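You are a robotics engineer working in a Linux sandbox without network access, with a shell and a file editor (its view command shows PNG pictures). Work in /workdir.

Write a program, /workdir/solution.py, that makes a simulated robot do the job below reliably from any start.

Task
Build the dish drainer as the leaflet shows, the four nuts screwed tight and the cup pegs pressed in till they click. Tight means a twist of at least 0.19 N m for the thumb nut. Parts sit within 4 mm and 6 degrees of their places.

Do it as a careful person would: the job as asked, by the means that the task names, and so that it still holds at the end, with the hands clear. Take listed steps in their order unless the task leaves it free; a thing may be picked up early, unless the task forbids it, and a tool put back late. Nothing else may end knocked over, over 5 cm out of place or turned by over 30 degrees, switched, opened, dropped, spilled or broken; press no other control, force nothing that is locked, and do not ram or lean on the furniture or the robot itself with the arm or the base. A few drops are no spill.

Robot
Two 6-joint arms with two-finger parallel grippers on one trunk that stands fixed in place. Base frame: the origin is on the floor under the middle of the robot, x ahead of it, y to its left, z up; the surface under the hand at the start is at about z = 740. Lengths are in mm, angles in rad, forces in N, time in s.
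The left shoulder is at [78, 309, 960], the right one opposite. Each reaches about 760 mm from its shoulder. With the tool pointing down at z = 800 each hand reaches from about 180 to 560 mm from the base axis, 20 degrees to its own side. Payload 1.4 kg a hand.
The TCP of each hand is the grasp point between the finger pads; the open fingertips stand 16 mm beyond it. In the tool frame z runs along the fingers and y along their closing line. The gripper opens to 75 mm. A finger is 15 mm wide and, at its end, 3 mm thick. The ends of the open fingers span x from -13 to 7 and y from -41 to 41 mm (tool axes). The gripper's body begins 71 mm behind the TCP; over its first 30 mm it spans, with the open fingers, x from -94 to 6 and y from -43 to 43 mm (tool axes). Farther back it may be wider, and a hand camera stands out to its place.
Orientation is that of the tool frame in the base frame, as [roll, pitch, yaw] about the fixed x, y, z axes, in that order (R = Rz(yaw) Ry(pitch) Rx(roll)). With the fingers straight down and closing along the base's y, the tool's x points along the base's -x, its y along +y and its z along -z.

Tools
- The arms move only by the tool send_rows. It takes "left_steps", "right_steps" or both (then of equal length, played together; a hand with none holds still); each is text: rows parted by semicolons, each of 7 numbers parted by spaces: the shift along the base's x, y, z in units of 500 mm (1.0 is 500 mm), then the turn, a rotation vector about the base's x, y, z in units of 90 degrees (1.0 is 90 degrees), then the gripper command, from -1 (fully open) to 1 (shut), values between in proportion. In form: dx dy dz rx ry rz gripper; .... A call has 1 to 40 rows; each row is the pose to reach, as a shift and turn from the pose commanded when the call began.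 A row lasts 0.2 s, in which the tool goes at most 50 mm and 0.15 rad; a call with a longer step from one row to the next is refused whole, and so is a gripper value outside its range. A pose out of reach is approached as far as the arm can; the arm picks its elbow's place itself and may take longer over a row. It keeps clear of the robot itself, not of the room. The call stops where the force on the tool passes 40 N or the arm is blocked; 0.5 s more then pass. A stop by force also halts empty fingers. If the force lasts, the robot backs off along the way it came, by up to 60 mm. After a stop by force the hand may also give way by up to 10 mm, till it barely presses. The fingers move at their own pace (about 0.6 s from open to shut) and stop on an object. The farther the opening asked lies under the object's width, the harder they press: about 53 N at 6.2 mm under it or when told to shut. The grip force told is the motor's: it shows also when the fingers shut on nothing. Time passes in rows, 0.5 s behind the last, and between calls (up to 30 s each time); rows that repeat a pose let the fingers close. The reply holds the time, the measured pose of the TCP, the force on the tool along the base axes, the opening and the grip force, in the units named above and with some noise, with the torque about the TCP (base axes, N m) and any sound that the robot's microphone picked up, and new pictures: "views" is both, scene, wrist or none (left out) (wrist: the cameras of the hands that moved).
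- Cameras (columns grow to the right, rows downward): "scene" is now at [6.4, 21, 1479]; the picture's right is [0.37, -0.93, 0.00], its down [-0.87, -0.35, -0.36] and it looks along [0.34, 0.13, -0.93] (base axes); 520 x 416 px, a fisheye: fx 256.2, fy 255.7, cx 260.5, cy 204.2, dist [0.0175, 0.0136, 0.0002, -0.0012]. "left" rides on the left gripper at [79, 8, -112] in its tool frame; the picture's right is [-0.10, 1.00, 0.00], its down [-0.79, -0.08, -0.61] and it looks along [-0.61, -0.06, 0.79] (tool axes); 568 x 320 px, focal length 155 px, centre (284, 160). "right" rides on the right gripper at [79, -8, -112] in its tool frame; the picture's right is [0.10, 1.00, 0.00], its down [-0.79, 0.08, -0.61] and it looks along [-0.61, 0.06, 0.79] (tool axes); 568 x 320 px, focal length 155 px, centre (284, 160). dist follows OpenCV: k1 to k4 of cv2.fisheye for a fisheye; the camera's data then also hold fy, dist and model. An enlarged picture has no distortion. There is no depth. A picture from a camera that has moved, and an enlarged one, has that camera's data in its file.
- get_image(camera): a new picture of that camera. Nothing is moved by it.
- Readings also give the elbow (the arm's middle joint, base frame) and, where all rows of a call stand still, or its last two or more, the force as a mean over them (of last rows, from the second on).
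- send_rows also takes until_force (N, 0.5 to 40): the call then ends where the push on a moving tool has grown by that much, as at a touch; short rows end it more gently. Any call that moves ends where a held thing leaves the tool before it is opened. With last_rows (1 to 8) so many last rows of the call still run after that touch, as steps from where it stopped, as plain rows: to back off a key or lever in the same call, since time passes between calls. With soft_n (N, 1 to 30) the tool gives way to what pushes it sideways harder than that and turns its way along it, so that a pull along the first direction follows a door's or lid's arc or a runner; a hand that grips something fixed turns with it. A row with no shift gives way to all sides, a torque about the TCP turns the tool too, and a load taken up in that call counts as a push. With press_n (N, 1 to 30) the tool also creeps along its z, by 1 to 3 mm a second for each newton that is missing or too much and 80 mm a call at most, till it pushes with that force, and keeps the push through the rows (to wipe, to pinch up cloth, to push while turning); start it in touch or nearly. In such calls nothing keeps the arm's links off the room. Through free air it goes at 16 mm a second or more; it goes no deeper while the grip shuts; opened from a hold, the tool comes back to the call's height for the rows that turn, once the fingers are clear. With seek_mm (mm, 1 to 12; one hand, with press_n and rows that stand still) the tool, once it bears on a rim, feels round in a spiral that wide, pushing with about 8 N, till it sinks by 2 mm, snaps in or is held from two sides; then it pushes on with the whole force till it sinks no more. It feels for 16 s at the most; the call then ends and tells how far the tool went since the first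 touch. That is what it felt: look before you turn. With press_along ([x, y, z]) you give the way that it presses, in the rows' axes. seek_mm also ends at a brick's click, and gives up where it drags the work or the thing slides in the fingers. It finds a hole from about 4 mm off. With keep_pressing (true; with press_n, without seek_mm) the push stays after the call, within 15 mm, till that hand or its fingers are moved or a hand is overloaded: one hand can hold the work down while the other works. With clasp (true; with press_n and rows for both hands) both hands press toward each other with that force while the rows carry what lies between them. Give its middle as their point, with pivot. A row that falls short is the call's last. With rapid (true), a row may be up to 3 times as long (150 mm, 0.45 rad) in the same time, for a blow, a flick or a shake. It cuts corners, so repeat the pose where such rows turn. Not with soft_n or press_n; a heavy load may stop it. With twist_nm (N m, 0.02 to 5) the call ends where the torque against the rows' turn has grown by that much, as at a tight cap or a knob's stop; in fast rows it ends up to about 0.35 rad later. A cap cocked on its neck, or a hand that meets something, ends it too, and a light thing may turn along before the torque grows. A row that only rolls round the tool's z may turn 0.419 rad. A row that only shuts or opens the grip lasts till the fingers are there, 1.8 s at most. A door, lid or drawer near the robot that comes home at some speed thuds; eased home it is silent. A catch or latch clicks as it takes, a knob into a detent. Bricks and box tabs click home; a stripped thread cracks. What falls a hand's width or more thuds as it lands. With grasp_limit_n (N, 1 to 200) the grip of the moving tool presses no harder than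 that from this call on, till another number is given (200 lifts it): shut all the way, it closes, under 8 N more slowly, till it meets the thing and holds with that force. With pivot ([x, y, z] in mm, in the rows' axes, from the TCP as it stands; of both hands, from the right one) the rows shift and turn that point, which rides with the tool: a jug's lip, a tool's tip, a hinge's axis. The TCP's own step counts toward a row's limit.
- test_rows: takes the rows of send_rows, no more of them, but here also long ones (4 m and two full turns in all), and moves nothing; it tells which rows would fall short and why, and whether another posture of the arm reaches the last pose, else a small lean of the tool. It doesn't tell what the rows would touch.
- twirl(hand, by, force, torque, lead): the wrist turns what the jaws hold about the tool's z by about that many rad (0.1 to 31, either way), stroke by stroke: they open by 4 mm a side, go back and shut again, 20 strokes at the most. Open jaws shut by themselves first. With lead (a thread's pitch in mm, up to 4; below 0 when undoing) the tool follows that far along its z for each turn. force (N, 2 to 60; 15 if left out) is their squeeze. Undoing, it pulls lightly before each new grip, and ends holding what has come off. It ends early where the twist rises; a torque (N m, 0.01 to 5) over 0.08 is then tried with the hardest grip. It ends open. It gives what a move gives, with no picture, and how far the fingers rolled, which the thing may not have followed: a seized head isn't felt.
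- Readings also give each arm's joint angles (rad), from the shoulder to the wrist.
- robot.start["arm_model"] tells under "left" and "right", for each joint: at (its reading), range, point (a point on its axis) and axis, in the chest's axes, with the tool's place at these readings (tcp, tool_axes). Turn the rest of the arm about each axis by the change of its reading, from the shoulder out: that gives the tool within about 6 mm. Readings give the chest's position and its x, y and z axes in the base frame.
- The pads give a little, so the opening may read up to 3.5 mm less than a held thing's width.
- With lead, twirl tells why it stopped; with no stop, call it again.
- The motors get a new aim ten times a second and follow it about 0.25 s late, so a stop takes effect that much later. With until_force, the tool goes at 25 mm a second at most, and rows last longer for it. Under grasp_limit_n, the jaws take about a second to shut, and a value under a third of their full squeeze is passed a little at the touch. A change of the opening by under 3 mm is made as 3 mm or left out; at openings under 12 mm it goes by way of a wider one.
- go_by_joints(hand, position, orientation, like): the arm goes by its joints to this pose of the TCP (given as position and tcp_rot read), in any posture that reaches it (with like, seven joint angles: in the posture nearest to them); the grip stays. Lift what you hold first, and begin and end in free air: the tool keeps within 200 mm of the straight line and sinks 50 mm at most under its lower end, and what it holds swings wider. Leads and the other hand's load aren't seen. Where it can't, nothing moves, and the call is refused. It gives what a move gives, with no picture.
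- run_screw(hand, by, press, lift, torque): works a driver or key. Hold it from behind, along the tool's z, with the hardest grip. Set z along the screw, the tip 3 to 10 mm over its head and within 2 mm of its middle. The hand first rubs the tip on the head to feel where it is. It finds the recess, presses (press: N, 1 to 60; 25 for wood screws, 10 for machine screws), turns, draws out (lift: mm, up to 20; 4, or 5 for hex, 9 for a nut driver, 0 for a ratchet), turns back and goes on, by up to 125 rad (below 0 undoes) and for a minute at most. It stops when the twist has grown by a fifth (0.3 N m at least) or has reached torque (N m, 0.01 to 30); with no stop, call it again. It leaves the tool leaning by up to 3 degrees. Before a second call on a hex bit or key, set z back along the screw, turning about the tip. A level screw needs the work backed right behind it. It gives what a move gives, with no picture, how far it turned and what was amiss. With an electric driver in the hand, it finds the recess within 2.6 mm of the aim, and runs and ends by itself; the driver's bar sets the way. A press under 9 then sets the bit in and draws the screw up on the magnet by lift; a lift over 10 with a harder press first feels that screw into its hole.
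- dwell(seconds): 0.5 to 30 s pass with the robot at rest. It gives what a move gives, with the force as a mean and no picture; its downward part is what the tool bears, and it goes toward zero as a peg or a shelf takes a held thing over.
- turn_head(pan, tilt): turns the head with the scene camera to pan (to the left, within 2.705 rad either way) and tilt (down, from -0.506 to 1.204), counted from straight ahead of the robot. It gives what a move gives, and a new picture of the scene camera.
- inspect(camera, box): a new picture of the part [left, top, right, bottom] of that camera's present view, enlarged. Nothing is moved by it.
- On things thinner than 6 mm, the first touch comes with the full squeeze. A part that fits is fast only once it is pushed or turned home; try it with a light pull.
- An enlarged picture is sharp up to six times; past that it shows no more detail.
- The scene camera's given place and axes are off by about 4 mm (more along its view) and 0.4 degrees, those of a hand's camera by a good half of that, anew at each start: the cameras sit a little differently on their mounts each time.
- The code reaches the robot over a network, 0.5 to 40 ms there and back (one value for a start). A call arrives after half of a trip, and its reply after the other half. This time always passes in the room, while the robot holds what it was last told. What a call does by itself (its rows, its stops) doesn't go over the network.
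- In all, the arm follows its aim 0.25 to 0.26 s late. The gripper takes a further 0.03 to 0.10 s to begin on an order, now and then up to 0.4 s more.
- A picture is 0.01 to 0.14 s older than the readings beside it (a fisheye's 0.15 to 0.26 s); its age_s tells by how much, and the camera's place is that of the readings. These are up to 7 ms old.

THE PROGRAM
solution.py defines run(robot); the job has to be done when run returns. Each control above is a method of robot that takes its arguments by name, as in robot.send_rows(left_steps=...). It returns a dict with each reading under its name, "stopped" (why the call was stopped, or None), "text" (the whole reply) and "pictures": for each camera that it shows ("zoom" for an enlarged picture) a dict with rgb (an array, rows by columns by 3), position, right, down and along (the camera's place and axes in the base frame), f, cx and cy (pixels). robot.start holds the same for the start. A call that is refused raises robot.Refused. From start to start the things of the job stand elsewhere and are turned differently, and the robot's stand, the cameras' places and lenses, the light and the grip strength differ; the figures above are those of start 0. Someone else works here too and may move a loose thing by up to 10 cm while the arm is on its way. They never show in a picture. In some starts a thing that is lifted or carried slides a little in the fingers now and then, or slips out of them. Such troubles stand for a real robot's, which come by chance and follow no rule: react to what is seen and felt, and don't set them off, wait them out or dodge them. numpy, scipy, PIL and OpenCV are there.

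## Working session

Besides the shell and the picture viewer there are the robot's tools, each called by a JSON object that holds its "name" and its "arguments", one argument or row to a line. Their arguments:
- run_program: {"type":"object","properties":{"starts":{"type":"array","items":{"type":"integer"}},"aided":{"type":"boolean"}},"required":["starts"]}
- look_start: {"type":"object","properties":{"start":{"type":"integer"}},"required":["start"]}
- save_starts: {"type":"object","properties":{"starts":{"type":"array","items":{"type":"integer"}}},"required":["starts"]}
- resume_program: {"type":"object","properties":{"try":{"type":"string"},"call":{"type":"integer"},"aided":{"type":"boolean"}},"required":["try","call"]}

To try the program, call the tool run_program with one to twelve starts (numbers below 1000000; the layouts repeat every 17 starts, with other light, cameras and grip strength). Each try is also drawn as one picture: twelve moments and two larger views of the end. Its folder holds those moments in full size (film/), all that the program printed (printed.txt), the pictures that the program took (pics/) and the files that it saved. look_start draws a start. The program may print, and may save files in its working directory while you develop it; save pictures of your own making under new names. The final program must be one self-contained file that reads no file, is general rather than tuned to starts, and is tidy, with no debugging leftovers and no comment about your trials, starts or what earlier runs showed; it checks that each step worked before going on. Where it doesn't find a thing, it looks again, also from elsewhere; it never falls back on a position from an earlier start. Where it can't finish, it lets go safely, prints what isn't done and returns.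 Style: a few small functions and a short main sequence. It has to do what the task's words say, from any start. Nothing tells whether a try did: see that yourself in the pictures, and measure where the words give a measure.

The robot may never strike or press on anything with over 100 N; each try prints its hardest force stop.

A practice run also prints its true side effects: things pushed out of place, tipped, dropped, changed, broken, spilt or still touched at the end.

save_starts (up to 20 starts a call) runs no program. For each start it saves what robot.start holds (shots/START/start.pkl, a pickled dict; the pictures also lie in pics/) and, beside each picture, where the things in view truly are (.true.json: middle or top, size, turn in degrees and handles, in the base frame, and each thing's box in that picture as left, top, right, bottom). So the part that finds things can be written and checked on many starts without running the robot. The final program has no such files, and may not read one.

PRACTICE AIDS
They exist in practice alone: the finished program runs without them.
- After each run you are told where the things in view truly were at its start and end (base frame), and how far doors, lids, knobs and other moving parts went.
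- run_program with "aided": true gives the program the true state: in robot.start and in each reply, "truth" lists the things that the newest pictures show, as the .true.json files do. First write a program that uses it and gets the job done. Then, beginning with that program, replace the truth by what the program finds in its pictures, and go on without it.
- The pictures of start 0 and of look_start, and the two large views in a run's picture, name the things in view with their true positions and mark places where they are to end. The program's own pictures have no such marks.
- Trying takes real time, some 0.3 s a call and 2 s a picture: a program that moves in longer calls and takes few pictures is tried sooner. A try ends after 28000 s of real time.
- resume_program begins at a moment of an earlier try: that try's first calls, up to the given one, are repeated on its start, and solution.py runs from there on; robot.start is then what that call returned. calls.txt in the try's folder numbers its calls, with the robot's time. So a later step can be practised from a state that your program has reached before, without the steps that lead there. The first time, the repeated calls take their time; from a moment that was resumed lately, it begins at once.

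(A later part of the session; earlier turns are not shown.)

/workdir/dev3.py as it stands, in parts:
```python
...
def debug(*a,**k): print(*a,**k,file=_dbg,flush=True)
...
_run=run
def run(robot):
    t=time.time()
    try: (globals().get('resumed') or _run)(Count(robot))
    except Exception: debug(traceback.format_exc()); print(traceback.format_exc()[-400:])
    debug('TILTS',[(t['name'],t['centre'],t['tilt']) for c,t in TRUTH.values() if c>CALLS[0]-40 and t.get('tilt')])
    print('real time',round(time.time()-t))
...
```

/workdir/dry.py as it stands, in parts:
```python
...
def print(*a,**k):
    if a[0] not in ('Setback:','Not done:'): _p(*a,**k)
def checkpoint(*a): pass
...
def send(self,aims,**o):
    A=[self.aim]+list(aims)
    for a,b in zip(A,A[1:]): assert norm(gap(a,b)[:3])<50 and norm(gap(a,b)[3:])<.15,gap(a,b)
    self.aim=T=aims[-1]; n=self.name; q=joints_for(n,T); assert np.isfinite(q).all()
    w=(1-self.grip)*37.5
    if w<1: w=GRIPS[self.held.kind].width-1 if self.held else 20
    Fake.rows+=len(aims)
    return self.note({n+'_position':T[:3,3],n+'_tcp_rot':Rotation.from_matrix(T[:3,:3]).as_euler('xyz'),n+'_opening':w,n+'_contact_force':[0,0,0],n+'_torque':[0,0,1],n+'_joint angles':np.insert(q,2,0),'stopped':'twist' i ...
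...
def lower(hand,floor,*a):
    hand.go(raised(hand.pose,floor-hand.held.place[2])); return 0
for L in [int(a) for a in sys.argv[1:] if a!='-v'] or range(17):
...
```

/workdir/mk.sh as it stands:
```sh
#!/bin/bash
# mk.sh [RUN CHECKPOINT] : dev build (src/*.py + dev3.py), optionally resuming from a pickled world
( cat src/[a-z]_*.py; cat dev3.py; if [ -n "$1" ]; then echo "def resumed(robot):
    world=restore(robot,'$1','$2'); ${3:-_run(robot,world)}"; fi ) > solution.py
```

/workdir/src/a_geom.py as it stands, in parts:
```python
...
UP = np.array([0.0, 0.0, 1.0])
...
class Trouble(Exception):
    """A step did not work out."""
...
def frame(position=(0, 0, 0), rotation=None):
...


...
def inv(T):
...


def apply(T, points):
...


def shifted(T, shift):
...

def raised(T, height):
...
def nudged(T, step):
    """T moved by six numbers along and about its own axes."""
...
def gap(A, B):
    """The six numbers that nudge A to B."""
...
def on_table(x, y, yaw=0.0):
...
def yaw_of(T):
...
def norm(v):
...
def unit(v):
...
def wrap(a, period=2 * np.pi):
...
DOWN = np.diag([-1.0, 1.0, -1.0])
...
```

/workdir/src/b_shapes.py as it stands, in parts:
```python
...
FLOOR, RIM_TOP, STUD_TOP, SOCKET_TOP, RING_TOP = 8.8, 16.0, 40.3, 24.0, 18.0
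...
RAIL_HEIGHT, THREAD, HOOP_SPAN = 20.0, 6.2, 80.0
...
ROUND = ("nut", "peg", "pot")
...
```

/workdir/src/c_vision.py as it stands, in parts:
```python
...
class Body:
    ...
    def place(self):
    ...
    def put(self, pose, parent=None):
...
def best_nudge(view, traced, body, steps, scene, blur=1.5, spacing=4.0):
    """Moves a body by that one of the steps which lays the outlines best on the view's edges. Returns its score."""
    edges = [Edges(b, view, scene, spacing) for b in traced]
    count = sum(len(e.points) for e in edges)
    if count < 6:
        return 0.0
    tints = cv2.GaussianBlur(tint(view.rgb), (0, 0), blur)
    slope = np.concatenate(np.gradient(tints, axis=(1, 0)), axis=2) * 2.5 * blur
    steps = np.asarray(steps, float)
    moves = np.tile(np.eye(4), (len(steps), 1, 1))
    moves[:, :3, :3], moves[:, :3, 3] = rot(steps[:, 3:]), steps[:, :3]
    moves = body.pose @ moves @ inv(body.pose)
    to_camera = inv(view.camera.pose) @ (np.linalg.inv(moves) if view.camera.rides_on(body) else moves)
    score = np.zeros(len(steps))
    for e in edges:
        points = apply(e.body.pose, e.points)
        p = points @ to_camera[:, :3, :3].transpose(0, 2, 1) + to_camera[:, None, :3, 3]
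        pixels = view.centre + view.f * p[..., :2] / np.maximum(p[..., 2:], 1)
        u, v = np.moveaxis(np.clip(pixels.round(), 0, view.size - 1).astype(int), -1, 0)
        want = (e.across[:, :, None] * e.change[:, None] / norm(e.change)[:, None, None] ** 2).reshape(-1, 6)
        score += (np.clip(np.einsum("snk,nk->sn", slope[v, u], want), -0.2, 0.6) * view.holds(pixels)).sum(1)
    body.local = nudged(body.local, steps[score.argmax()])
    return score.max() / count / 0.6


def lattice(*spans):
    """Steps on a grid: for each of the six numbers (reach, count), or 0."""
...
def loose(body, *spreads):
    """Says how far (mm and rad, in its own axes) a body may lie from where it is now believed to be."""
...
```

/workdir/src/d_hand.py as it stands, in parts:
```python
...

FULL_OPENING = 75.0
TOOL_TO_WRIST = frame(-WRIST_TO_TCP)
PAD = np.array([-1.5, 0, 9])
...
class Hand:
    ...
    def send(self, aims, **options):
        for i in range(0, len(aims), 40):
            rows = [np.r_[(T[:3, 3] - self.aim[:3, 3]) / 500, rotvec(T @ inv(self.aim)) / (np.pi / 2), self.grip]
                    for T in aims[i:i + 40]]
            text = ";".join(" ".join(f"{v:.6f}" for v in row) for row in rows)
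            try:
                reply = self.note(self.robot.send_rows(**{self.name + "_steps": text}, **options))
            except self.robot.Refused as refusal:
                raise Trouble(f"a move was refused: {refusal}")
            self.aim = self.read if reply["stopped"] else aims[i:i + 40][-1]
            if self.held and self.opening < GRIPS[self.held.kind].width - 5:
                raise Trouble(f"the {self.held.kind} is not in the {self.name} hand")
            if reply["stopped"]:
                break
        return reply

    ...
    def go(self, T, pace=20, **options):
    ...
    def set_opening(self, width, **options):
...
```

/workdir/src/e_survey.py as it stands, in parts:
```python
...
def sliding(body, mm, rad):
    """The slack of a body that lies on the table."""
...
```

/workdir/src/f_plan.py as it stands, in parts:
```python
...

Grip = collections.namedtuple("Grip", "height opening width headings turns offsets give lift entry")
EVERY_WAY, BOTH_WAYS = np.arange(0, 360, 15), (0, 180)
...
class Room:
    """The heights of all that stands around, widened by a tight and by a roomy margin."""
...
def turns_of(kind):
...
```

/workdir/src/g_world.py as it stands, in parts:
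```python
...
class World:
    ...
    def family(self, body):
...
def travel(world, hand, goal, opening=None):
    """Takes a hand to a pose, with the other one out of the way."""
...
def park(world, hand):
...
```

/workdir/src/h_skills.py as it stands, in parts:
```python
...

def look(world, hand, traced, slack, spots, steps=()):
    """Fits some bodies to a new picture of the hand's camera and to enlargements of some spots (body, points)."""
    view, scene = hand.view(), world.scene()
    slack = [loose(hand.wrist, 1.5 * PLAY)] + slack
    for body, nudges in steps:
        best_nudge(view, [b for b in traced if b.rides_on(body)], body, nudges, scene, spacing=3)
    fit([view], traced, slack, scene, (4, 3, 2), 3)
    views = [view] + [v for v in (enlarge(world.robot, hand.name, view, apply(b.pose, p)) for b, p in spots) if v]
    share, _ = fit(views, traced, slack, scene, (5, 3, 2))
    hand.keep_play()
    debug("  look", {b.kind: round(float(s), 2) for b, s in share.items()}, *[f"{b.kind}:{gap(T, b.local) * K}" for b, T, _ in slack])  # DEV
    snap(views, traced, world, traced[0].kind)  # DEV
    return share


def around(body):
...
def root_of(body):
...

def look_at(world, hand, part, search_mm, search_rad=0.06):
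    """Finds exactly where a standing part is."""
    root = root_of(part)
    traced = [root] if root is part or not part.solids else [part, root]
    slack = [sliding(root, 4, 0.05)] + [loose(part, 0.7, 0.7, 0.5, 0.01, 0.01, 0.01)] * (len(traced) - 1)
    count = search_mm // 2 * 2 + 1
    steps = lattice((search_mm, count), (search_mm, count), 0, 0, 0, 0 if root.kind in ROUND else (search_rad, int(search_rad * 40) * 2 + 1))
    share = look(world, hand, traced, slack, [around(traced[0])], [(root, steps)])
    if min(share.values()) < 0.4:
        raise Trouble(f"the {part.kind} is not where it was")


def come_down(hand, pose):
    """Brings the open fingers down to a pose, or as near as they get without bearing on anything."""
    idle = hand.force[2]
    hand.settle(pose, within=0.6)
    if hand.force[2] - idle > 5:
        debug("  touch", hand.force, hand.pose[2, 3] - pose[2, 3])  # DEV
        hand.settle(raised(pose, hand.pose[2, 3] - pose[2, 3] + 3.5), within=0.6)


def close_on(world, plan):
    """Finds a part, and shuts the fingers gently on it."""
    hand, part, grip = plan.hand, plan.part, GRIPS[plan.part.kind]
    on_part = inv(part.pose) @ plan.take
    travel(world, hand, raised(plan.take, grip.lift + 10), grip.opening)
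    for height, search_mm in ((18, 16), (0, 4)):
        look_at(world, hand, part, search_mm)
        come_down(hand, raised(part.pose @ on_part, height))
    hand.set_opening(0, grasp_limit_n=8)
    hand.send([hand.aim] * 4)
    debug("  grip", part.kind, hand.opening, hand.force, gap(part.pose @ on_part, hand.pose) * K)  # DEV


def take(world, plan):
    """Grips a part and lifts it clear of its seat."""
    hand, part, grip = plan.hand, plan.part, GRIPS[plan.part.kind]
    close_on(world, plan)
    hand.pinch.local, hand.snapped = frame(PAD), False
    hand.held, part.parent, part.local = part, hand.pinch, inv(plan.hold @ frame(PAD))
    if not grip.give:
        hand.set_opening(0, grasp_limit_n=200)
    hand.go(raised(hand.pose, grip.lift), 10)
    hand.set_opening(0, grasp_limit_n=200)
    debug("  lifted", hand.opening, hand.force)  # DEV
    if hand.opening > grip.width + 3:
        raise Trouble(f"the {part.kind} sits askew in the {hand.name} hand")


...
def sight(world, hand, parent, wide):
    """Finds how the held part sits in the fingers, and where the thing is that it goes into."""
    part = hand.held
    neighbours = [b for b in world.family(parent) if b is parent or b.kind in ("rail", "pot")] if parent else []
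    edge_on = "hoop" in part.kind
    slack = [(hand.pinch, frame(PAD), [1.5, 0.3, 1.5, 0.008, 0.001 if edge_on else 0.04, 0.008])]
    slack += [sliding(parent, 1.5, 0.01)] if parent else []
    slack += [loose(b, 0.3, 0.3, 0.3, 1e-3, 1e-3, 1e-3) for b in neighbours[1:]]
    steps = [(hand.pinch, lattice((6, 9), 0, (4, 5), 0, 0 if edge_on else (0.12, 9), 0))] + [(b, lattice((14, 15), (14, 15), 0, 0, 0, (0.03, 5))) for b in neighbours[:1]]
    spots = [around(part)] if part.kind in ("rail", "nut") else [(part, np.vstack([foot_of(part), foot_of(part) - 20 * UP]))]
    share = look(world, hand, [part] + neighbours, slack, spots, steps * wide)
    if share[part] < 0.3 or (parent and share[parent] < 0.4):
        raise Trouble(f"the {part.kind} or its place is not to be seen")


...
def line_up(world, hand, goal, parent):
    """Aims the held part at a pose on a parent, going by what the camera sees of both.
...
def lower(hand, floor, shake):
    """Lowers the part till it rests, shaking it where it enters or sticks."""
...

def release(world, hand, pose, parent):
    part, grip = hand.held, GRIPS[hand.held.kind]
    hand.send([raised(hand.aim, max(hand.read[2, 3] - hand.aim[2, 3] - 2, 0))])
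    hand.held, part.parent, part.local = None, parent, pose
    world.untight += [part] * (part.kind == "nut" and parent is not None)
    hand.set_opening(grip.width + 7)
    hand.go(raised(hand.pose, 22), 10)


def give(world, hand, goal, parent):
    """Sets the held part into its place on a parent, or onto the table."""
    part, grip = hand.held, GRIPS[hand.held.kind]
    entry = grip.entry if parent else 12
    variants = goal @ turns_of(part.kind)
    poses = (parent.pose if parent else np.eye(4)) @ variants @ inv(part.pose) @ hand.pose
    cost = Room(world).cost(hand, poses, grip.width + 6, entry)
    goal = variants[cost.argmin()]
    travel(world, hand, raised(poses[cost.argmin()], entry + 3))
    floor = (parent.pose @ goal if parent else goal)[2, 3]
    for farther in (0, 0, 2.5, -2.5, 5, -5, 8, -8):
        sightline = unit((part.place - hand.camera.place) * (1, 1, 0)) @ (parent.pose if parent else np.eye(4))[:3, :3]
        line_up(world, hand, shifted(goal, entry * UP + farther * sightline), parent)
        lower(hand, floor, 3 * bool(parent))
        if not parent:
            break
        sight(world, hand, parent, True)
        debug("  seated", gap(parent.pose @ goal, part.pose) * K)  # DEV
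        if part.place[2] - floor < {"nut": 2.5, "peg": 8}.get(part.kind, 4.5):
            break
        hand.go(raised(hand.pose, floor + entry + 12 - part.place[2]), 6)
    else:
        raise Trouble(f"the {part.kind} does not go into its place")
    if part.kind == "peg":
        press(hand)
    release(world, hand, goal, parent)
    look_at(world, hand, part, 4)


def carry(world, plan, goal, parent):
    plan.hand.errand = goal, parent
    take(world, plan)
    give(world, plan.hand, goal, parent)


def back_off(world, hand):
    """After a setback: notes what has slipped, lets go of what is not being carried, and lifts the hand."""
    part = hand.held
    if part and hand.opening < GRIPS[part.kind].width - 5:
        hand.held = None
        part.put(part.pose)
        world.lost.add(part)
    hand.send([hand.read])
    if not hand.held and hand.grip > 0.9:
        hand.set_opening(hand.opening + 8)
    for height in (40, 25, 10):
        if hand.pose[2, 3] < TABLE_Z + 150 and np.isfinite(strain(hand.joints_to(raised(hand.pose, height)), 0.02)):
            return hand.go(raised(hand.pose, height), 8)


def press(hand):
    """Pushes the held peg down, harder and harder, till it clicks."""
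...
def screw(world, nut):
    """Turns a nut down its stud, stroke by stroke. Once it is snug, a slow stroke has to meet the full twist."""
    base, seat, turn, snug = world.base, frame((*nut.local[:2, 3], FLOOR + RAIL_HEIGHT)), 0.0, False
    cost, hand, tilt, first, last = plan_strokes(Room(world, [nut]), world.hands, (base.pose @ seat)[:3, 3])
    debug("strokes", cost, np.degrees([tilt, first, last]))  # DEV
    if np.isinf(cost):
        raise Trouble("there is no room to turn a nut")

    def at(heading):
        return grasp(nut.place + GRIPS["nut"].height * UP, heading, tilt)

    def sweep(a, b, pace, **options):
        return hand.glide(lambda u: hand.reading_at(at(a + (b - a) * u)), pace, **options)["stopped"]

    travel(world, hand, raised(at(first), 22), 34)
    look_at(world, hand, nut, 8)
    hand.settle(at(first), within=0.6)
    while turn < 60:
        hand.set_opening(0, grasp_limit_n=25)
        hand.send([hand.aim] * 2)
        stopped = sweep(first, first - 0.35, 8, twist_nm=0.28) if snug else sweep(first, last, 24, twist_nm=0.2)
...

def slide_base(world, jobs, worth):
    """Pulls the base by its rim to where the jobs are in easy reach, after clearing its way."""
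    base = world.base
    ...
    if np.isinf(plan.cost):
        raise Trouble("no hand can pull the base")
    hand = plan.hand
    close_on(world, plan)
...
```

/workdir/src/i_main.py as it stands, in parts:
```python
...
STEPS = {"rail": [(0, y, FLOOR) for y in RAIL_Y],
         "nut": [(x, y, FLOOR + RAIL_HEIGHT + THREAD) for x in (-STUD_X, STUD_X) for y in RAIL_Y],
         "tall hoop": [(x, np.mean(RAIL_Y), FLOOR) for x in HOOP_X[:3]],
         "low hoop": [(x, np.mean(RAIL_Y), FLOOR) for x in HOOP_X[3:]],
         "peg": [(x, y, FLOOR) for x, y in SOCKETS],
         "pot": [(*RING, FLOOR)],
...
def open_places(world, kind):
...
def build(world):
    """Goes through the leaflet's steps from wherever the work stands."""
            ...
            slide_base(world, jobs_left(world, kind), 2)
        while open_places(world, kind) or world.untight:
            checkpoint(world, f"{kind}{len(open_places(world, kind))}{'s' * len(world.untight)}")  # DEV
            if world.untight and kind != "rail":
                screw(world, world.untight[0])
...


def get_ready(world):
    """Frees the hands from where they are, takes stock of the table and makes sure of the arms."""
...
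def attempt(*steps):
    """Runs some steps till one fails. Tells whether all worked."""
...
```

```bash
cd /workdir && python - <<'E'
import re
def sub(f,a,b,n=1):
    s=open(f).read(); assert s.count(a)>=1,(f,a); open(f,'w').write(s.replace(a,b) if n==0 else s.replace(a,b,n))
F='src/f_plan.py'
s=open(F).read()
i=s.index('Grip = collections'); j=s.index('TILTS = ')
s=s[:i]+'''Grip = collections.namedtuple("Grip", "height opening width headings turns offsets give lift entry rim seated")
EVERY_WAY, BOTH_WAYS = np.arange(0, 360, 15), (0, 180)
LEAN = [(0, a, 0) for a in (10, -10, 18, -18, 26, -26)]
TWIST = [(0, 0, a) for a in (15, -15, 30, -30)]
# Where the pads take each part and how far it lines itself up between them; the heights that clear its seats;
# how much too high it rests on the rim of its place, and under which height it must be inside.
GRIPS = {"rail": Grip(11, 36, 24, (0,), BOTH_WAYS, (0, 25, -25, 50, -50), [], 15, 37, None, 6),
         "nut": Grip(9.5, 38, 25, (0,), EVERY_WAY, (0,), [], 15, 11, 5.3, 2.6),
         "tall hoop": Grip(116, 26, 12, (90,), BOTH_WAYS, (0,), LEAN, 36, 27, 20, 10),
         "low hoop": Grip(82, 26, 12, (90,), BOTH_WAYS, (0,), LEAN, 36, 27, 20, 10),
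         "peg": Grip(85, 34, 16, (0,), EVERY_WAY, (0,), [], 22, 21, 14.5, 9.5),
         "pot": Grip(68, 75, 56, (0,), EVERY_WAY, (0,), [], 15, 16, 9.2, 4.6),
         "divider": Grip(85, 40, 22, (0, 90), BOTH_WAYS, (0,), TWIST, 15, 84, 76, 10),
         "rim": Grip(17.5, 20, 4, (0,), BOTH_WAYS, (0, 15, -15, 30, -30), [], 25, 25, None, None)}
'''+s[j:]
open(F,'w').write(s)

sub('src/d_hand.py','''            if self.held and self.opening < GRIPS[self.held.kind].width - 5:
''','''            if self.held and self.opening < THINNEST:
''')
sub('src/d_hand.py','FULL_OPENING = 75.0','FULL_OPENING, THINNEST = 75.0, 8.0')
sub('src/c_vision.py','''    body.local = nudged(body.local, steps[score.argmax()])
''','''    score *= 1 - 0.04 * norm(steps / (abs(steps).max(0) + 1e-9))
    body.local = nudged(body.local, steps[score.argmax()])
''')

F='src/h_skills.py'
s=open(F).read()
i=s.index('def look_at'); j=s.index('def come_down')
s=s[:i]+'''def landmarks(world, body):
    """The thing on the table that a body rides on, and the large parts built onto that."""
    root = root_of(body)
    return [b for b in world.family(root) if b is root or b.kind in ("rail", "pot")]


def look_at(world, hand, part, search_mm, search_rad=0.06):
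    """Finds exactly where a standing part is."""
    root, *others = landmarks(world, part)
    own = [part] if part.solids and part is not root else []
    others = [b for b in others if b is not part]
    slack = [sliding(root, 4, 0.05)] + [loose(b, 0.7, 0.7, 0.5, 0.01, 0.01, 0.01) for b in own] + [loose(b, SNUG) for b in others]
    count = search_mm // 2 * 2 + 1
    steps = lattice((search_mm, count), (search_mm, count), 0, 0, 0, 0 if root.kind in ROUND else (search_rad, int(search_rad * 40) * 2 + 1))
    share = look(world, hand, own + [root] + others, slack, [around((own + [root])[0])], [(root, steps)])
    if min(share[b] for b in own + [root]) < 0.4:
        raise Trouble(f"the {part.kind} is not where it was")


'''+s[j:]
i=s.index('def close_on'); j=s.index('def take')
s=s[:i]+'''def approach(world, hand, part, pose):
    """Finds a part, and brings the open fingers round it: to a pose that moves with it."""
    grip, on_part = GRIPS[part.kind], inv(part.pose) @ pose
    travel(world, hand, raised(pose, grip.lift + 10), grip.opening)
    for height, search_mm in ((18, 16), (0, 4)):
        look_at(world, hand, part, search_mm)
        come_down(hand, raised(part.pose @ on_part, height))
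    debug("  there", part.kind, hand.force, gap(part.pose @ on_part, hand.pose) * K)  # DEV


def close(hand, newtons):
    hand.set_opening(0, grasp_limit_n=newtons)
    hand.send([hand.aim] * (4 if newtons < 10 else 2))


'''+s[j:]
s=s.replace('''    close_on(world, plan)
    hand.pinch.local''','''    approach(world, hand, part, plan.take)
    close(hand, 8)
    hand.pinch.local''')
s=s.replace('''    close_on(world, plan)
    hand.set_opening(0, grasp_limit_n=200)
    start''','''    approach(world, hand, plan.part, plan.take)
    close(hand, 8)
    close(hand, 200)
    start''')
s=s.replace('''neighbours = [b for b in world.family(parent) if b is parent or b.kind in ("rail", "pot")] if parent else []''','''neighbours = landmarks(world, parent) if parent else []''')
s=s.replace('''loose(b, 0.3, 0.3, 0.3, 1e-3, 1e-3, 1e-3) for b in neighbours[1:]''','''loose(b, SNUG) for b in neighbours[1:]''')
s=s.replace('''def look(world''','''SNUG = (0.3, 0.3, 0.3, 1e-3, 1e-3, 1e-3)


def look(world''')
s=s.replace('''def release(world, hand, pose, parent):
    part, grip = hand.held, GRIPS[hand.held.kind]
''','''def correct_depth(hand, error):
    """A picture tells the way to the held part better than its distance. A touch has shown its height to be out by so much."""
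    part = hand.held
    ray = part.place - hand.camera.place
    pose = shifted(part.pose, -error * ray / ray[2])
    hand.pinch.local = frame(PAD)
    part.put(pose, hand.pinch)


def release(world, hand, pose, parent):
    part = hand.held
''')
s=s.replace('hand.set_opening(grip.width + 7)','hand.set_opening(hand.opening + 8)')
i=s.index('def give'); j=s.index('def carry')
s=s[:i]+'''def insert(world, hand, goal, parent):
    """Lowers the held part into its place. Where it comes to rest on the rim instead, that tells how to aim better.
    A nut is first set on the tip of its stud on purpose, since seat and tip lie too close together to tell apart."""
    part, grip = hand.held, GRIPS[hand.held.kind]
    floor = (parent.pose @ goal)[2, 3]
    for aside, farther in [(6, 0)] * (part.kind == "nut") + [(0, mm) for mm in (0, 0, 0, 2.5, -2.5, 5, -5)]:
        ahead = unit((part.place - hand.camera.place) * (1, 1, 0)) @ parent.pose[:3, :3]
        line_up(world, hand, shifted(goal, grip.entry * UP + farther * ahead + aside * np.cross(UP, ahead)), parent)
        lower(hand, floor + grip.rim * bool(aside) if aside else floor, 0 if aside else 3)
        sight(world, hand, parent, True)
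        debug("  seated", aside, farther, gap(parent.pose @ goal, part.pose) * K)  # DEV
        *across, height = part.place - (parent.pose @ goal)[:3, 3]
        if not aside and height < grip.seated and norm(across) < 6:
            return
        if grip.rim and abs(height - grip.rim) < 8:
            correct_depth(hand, height - grip.rim)
        hand.go(raised(hand.pose, floor + grip.entry + 4 - part.place[2]), 6)
    raise Trouble(f"the {part.kind} does not go into its place")


def give(world, hand, goal, parent):
    """Sets the held part into its place on a parent, or onto the table."""
    part, grip = hand.held, GRIPS[hand.held.kind]
    entry = grip.entry if parent else 12
    variants = goal @ turns_of(part.kind)
    poses = (parent.pose if parent else np.eye(4)) @ variants @ inv(part.pose) @ hand.pose
    cost = Room(world).cost(hand, poses, grip.width + 6, entry)
    goal = variants[cost.argmin()]
    travel(world, hand, raised(poses[cost.argmin()], entry + 3))
    if parent:
        insert(world, hand, goal, parent)
    else:
        line_up(world, hand, raised(goal, entry), None)
        lower(hand, goal[2, 3], 0)
    if part.kind == "peg" and parent:
        press(hand)
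    release(world, hand, goal, parent)
    look_at(world, hand, part, 4)


'''+s[j:]
s=s.replace("lower(hand, floor + grip.rim * bool(aside) if aside else floor, 0 if aside else 3)","lower(hand, *((floor + grip.rim, 0) if aside else (floor, 3)))")
s=s.replace("if part and hand.opening < GRIPS[part.kind].width - 5:","if part and hand.opening < THINNEST:")
i=s.index('    travel(world, hand, raised(at(first), 22), 34)'); j=s.index('def slide_base')
s=s[:i]+'''    approach(world, hand, nut, at(first))
    while turn < 60:
        close(hand, 200 if snug else 25)
        if abs(hand.opening - GRIPS["nut"].width) > 2.5:
            raise Trouble("the fingers have missed a nut")
        stopped = sweep(first, first - 0.35, 6, twist_nm=0.27) if snug else sweep(first, last, 24, twist_nm=0.2)
        now = first - wrap(first - yaw_of(hand.pose @ frame(rotation=DOWN)) - 1) - 1
        debug("  stroke", np.degrees(first - now).round(), (hand.reply[hand.name + "_torque"][2] * 100).__round__(), "!" * bool(stopped), end=";")  # DEV
        hand.set_opening(35)
        turn += first - now
        left = max(nut.local[2, 3] - seat[2, 3] - (first - now) / (2 * np.pi), 0)
        nut.local = raised(seat, left)
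        if snug:
            before = base.pose
            look_at(world, hand, nut, 8, 0.3)
            debug("  turns %.2f" % (turn / 6.283), "base", gap(before, base.pose) * K)  # DEV
            stops = stops + 1 if stopped or gap(before, base.pose)[5] < -0.06 else 0
            if stops >= (1 if left < 0.7 else 3):
                return hand.go(raised(hand.pose, 22), 10)
        snug = bool(stopped) or (not snug and left == 0)
        sweep(now, first, 24)
    raise Trouble("a nut does not get tight")


'''+s[j:]
s=s.replace('''base, seat, turn, snug = world.base, frame((*nut.local[:2, 3], FLOOR + RAIL_HEIGHT)), 0.0, False''','''base, seat = world.base, frame((*nut.local[:2, 3], FLOOR + RAIL_HEIGHT))
    turn, snug, stops = 0.0, False, 0''')
s=s.replace('''debug("  lifted"''','''debug("  lifted", part.kind''')
open(F,'w').write(s)

F='src/i_main.py'
s=open(F).read()
s=s.replace('''        while open_places(world, kind) or world.untight:
''','''        while open_places(world, kind) or (kind == "nut" and world.untight):
''').replace('''if world.untight and kind != "rail":''','''if kind == "nut" and world.untight:''')
i=s.index('def run(')
s=s[:i]+'''def left_to_do(world):
    return [f"{kind} not built in" for kind in STEPS for _ in open_places(world, kind)] + ["nut not tight"] * len(world.untight)


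def run(robot, world=None):
    world, setbacks = world or World(robot), collections.Counter()
    while max(setbacks.values(), default=0) < 3 and not attempt(lambda: get_ready(world), lambda: build(world)):
        setbacks[len(left_to_do(world))] += 1
    for hand in world.hands:
        attempt(lambda: back_off(world, hand), lambda: park(world, hand))
    print("Not done: " + ", ".join(left_to_do(world)) if left_to_do(world) else "The drainer is built.")
'''
open(F,'w').write(s)
E
cat >> dev3.py <<'E'
def verdict(robot):
    T={}
    def add(r):
        for t in r.get('truth') or []:
            if not any(n==t['name'] and norm(np.array(c)-t['centre'])<4 for n,c in T): T[t['name'],tuple(t['centre'])]=t
    add(robot.turn_head(pan=0.0,tilt=1.0))
    B=[t for t in T.values() if t['name']=='drainer base']
    if not B: return
    B=on_table(*B[0]['centre'][:2],np.radians(B[0]['yaw']))
    for l in range(100,400,45):
        for t in (170,215,260): add(robot.inspect(camera='scene',box=[l,t,l+50,t+50]))
    names={'drainer rail':('rail',10),'thumb nut':('nut',7-THREAD),'tall hoop':('tall hoop',61),'low hoop':('low hoop',43.5),'cup peg':('peg',50),'cutlery pot':('pot',40),'pot divider':('divider',50)}
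    out=[]; ok=0
    for (n,c),t in T.items():
        if n in names:
            k,h=names[n]; p=apply(inv(B),c); d=min((p-g-h*UP for g in np.array(STEPS[k])),key=norm)
            yaw=0 if k in ROUND else np.degrees(wrap(np.radians(t['yaw'])-yaw_of(B),np.pi))
            good=norm(d)<4 and t['tilt']<6 and abs(yaw)<6; ok+=good
            out.append(f"{k[:4]} {norm(d):.1f}/{t['tilt']}"+(f"/y{yaw:.0f}" if abs(yaw)>2 else '')+('' if good else f' BAD{c}'))
    debug('VERDICT',ok,'of 17:',', '.join(out))
_run3=run
def run(robot):
    _run3(robot)
    if 'truth' in robot.start: verdict(robot)
E
sed -i "/debug('TILTS'/d" dev3.py
sed -i "s/w=GRIPS\[self.held.kind\].width-1 if self.held else 20/w=GRIPS[self.held.kind].width-1 if self.held else 25/" dry.py
cat >> /tmp/p.py <<'E'
E
python - <<'E'
s=open('/workdir/dry.py').read()
s=s.replace("    hand.go(raised(hand.pose,floor-hand.held.place[2])); return 0","    hand.go(raised(hand.pose,floor-hand.held.place[2])); return 0").replace("('Setback:','Not done:')","('Setback:',)")
open('/workdir/dry.py','w').write(s)
E
./mk.sh; bash dryall.sh | cut -c1-330
```

```text
The drainer is built.
0 10s 892s |S[-130.  -30.]2 l0.4 l0.1 | l0.0 (0,156) l0.0 (0,156) r0.8 (0,96) r1.6 (0,120) | r0.1 r0.0 r0.0 | r1.5 r0.0 r0.0 | l0.0 l0.0 l0.0 | r0.0 | r1.0
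The drainer is built.
1 9s 885s |S[-130.    0.]2 l0.7 l0.1 | r0.0 (0,156) r0.0 (0,132) r0.0 (10,156) r1.8 (10,156) | r0.1 r0.1 r0.4 | r1.5 r0.0 r0.0 | l0.0 l0.0 l0.0 | r0.7 | r0.0
The drainer is built.
2 9s 862s |S[-140.  -50.]2 l0.7 l0.0 | r0.0 (0,84) l0.0 (10,156) l0.0 (0,156) r0.2 (0,120) | r1.4 r1.2 r1.7 | r1.8 r0.1 r0.1 | l0.0 l0.2 l0.7 | r0.0 | r0.0
The drainer is built.
3 8s 785s |S[-90.  20.]1 l0.7 l1.8 | r0.0 (0,156) r0.0 (0,156) r0.7 (28,84) r1.0 (42,84) | r1.9 r2.1 r3.1 | r1.6 r0.0 r0.1 | l1.0 l0.3 l0.0 | r0.0 | r0.3
The drainer is built.
4 10s 883s |S[-180.  -10.]3 l0.0 l0.0 | l0.0 (0,156) l0.0 (0,156) l0.0 (0,144) r1.0 (0,156) | r1.1 r0.7 r0.7 | r1.6 r0.1 r0.0 | l0.0 l0.0 l0.0 | r0.0 | r0.0
The drainer is built.
5 9s 849s |S[-110.  -30.]1 l0.3 l1.0 | l0.0 (10,156) l0.0 (0,156) l0.3 (0,132) l1.0 (10,84) | r1.6 r1.3 r1.2 | r2.3 r0.2 r0.1 | l0.0 l0.0 l0.1 | r0.0 | r0.0
The drainer is built.
6 10s 898s |S[-150.  -10.]3 l0.0 l0.0 | l0.0 (0,156) l0.0 (0,156) l0.0 (0,156) l0.2 (0,156) | r0.0 r0.0 r0.0 | r0.1 r0.0 r1.5 | l0.7 l0.3 l0.0 | r1.6 | r1.0
The drainer is built.
7 9s 867s |S[-80. -10.]2 l0.5 l0.1 | l0.0 (10,156) l0.0 (0,156) r0.0 (0,96) r0.2 (0,120) | r0.3 r0.1 r0.1 | r1.5 r0.0 r0.0 | l0.0 l0.0 l0.0 | r0.0 | r0.0
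The drainer is built.
8 10s 912s |S[-120.  -20.]2 l0.0 l0.0 | r0.0 (0,120) l0.0 (0,156) l0.0 (0,156) l0.0 (0,144) | l2.4 r1.6 r1.3 | r1.8 r0.1 r0.0 | l0.0 l0.2 l0.7 | r0.0 | r0.0
The drainer is built.
9 9s 829s |S[-30. -20.]0 l0.0 l0.0 | r0.0 (0,96) l0.0 (0,156) l0.2 (0,156) r1.7 (0,132) | r0.9 r0.4 r0.2 | r1.5 r0.0 r0.0 | l0.0 l0.0 l0.0 | r0.0 | r0.0
The drainer is built.
10 10s 879s |S[-140.  -10.]2 l0.4 l0.1 | l0.0 (10,156) r0.0 (0,144) l0.0 (0,156) r1.1 (0,132) | r0.7 r0.4 r0.7 | r1.6 r0.1 r0.0 | l0.0 l0.0 l0.0 | r3.2 | r0.0
The drainer is built.
11 10s 876s |S[-110.   10.]2 l0.1 l0.0 | r0.0 (0,156) r0.0 (0,156) l0.0 (0,156) r0.0 (0,156) | r0.7 r1.2 r2.4 | r1.5 r0.0 r0.0 | l0.0 l0.0 l0.0 | r1.1 | r0.0
The drainer is built.
12 10s 869s |S[-130.   10.]3 l0.3 l0.0 | l0.0 (0,156) r0.7 (0,156) r1.5 (0,132) r1.7 (0,132) | r0.3 r0.1 r0.3 | r1.5 r0.0 r0.0 | l0.0 l0.0 l0.3 | r0.0 | r0.0
13 6s 526s |S[-110.   10.]0 l0.0 l0.0 | l0.0 (0,156) r0.0 (0,156) r0.0 (0,156) r1.1 (0,156) |S[  0. -30.]0 no hand can pull the base ['<lambda>', 'build', 'slide_base'] FAIL again @attempt><lambda>>get_ready>survey
14 6s 404s |S[-140.  -10.]3 l1.5 l0.4 | l0.0 (0,156) l1.5 (10,156) r4.1 the right hand finds no free way to [ 639. -249.  783.] ['<lambda>', 'build', 'add_part', 'carry', 'take', 'approach', 'travel', 'move', 'plan_route'] FAIL again @attempt><lambda>>get_ready>survey
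The drainer is built.
15 10s 889s |S[-90.  30.]2 l0.4 l0.1 | r0.0 (0,156) r0.0 (0,156) r0.8 (48,84) l0.8 (35,84) | r2.0 r1.4 r1.3 | r1.6 r0.0 r0.0 | l0.7 l0.0 l0.5 | r1.2 | r0.8
16 6s 406s |S[-110.   10.]2 l0.1 l0.0 | r0.0 (0,156) l0.0 (0,156) Xinf no hand can bring a nut to its place ['<lambda>', 'build', 'add_part'] FAIL again @attempt><lambda>>get_ready>survey
```

```bash
cd /workdir && python - <<'E'
F='src/h_skills.py'
s=open(F).read()
s=s.replace('''        raise Trouble("no hand can pull the base")
''','''        return
''')
open(F,'w').write(s)
E
./mk.sh
```

```text
(no output)
```

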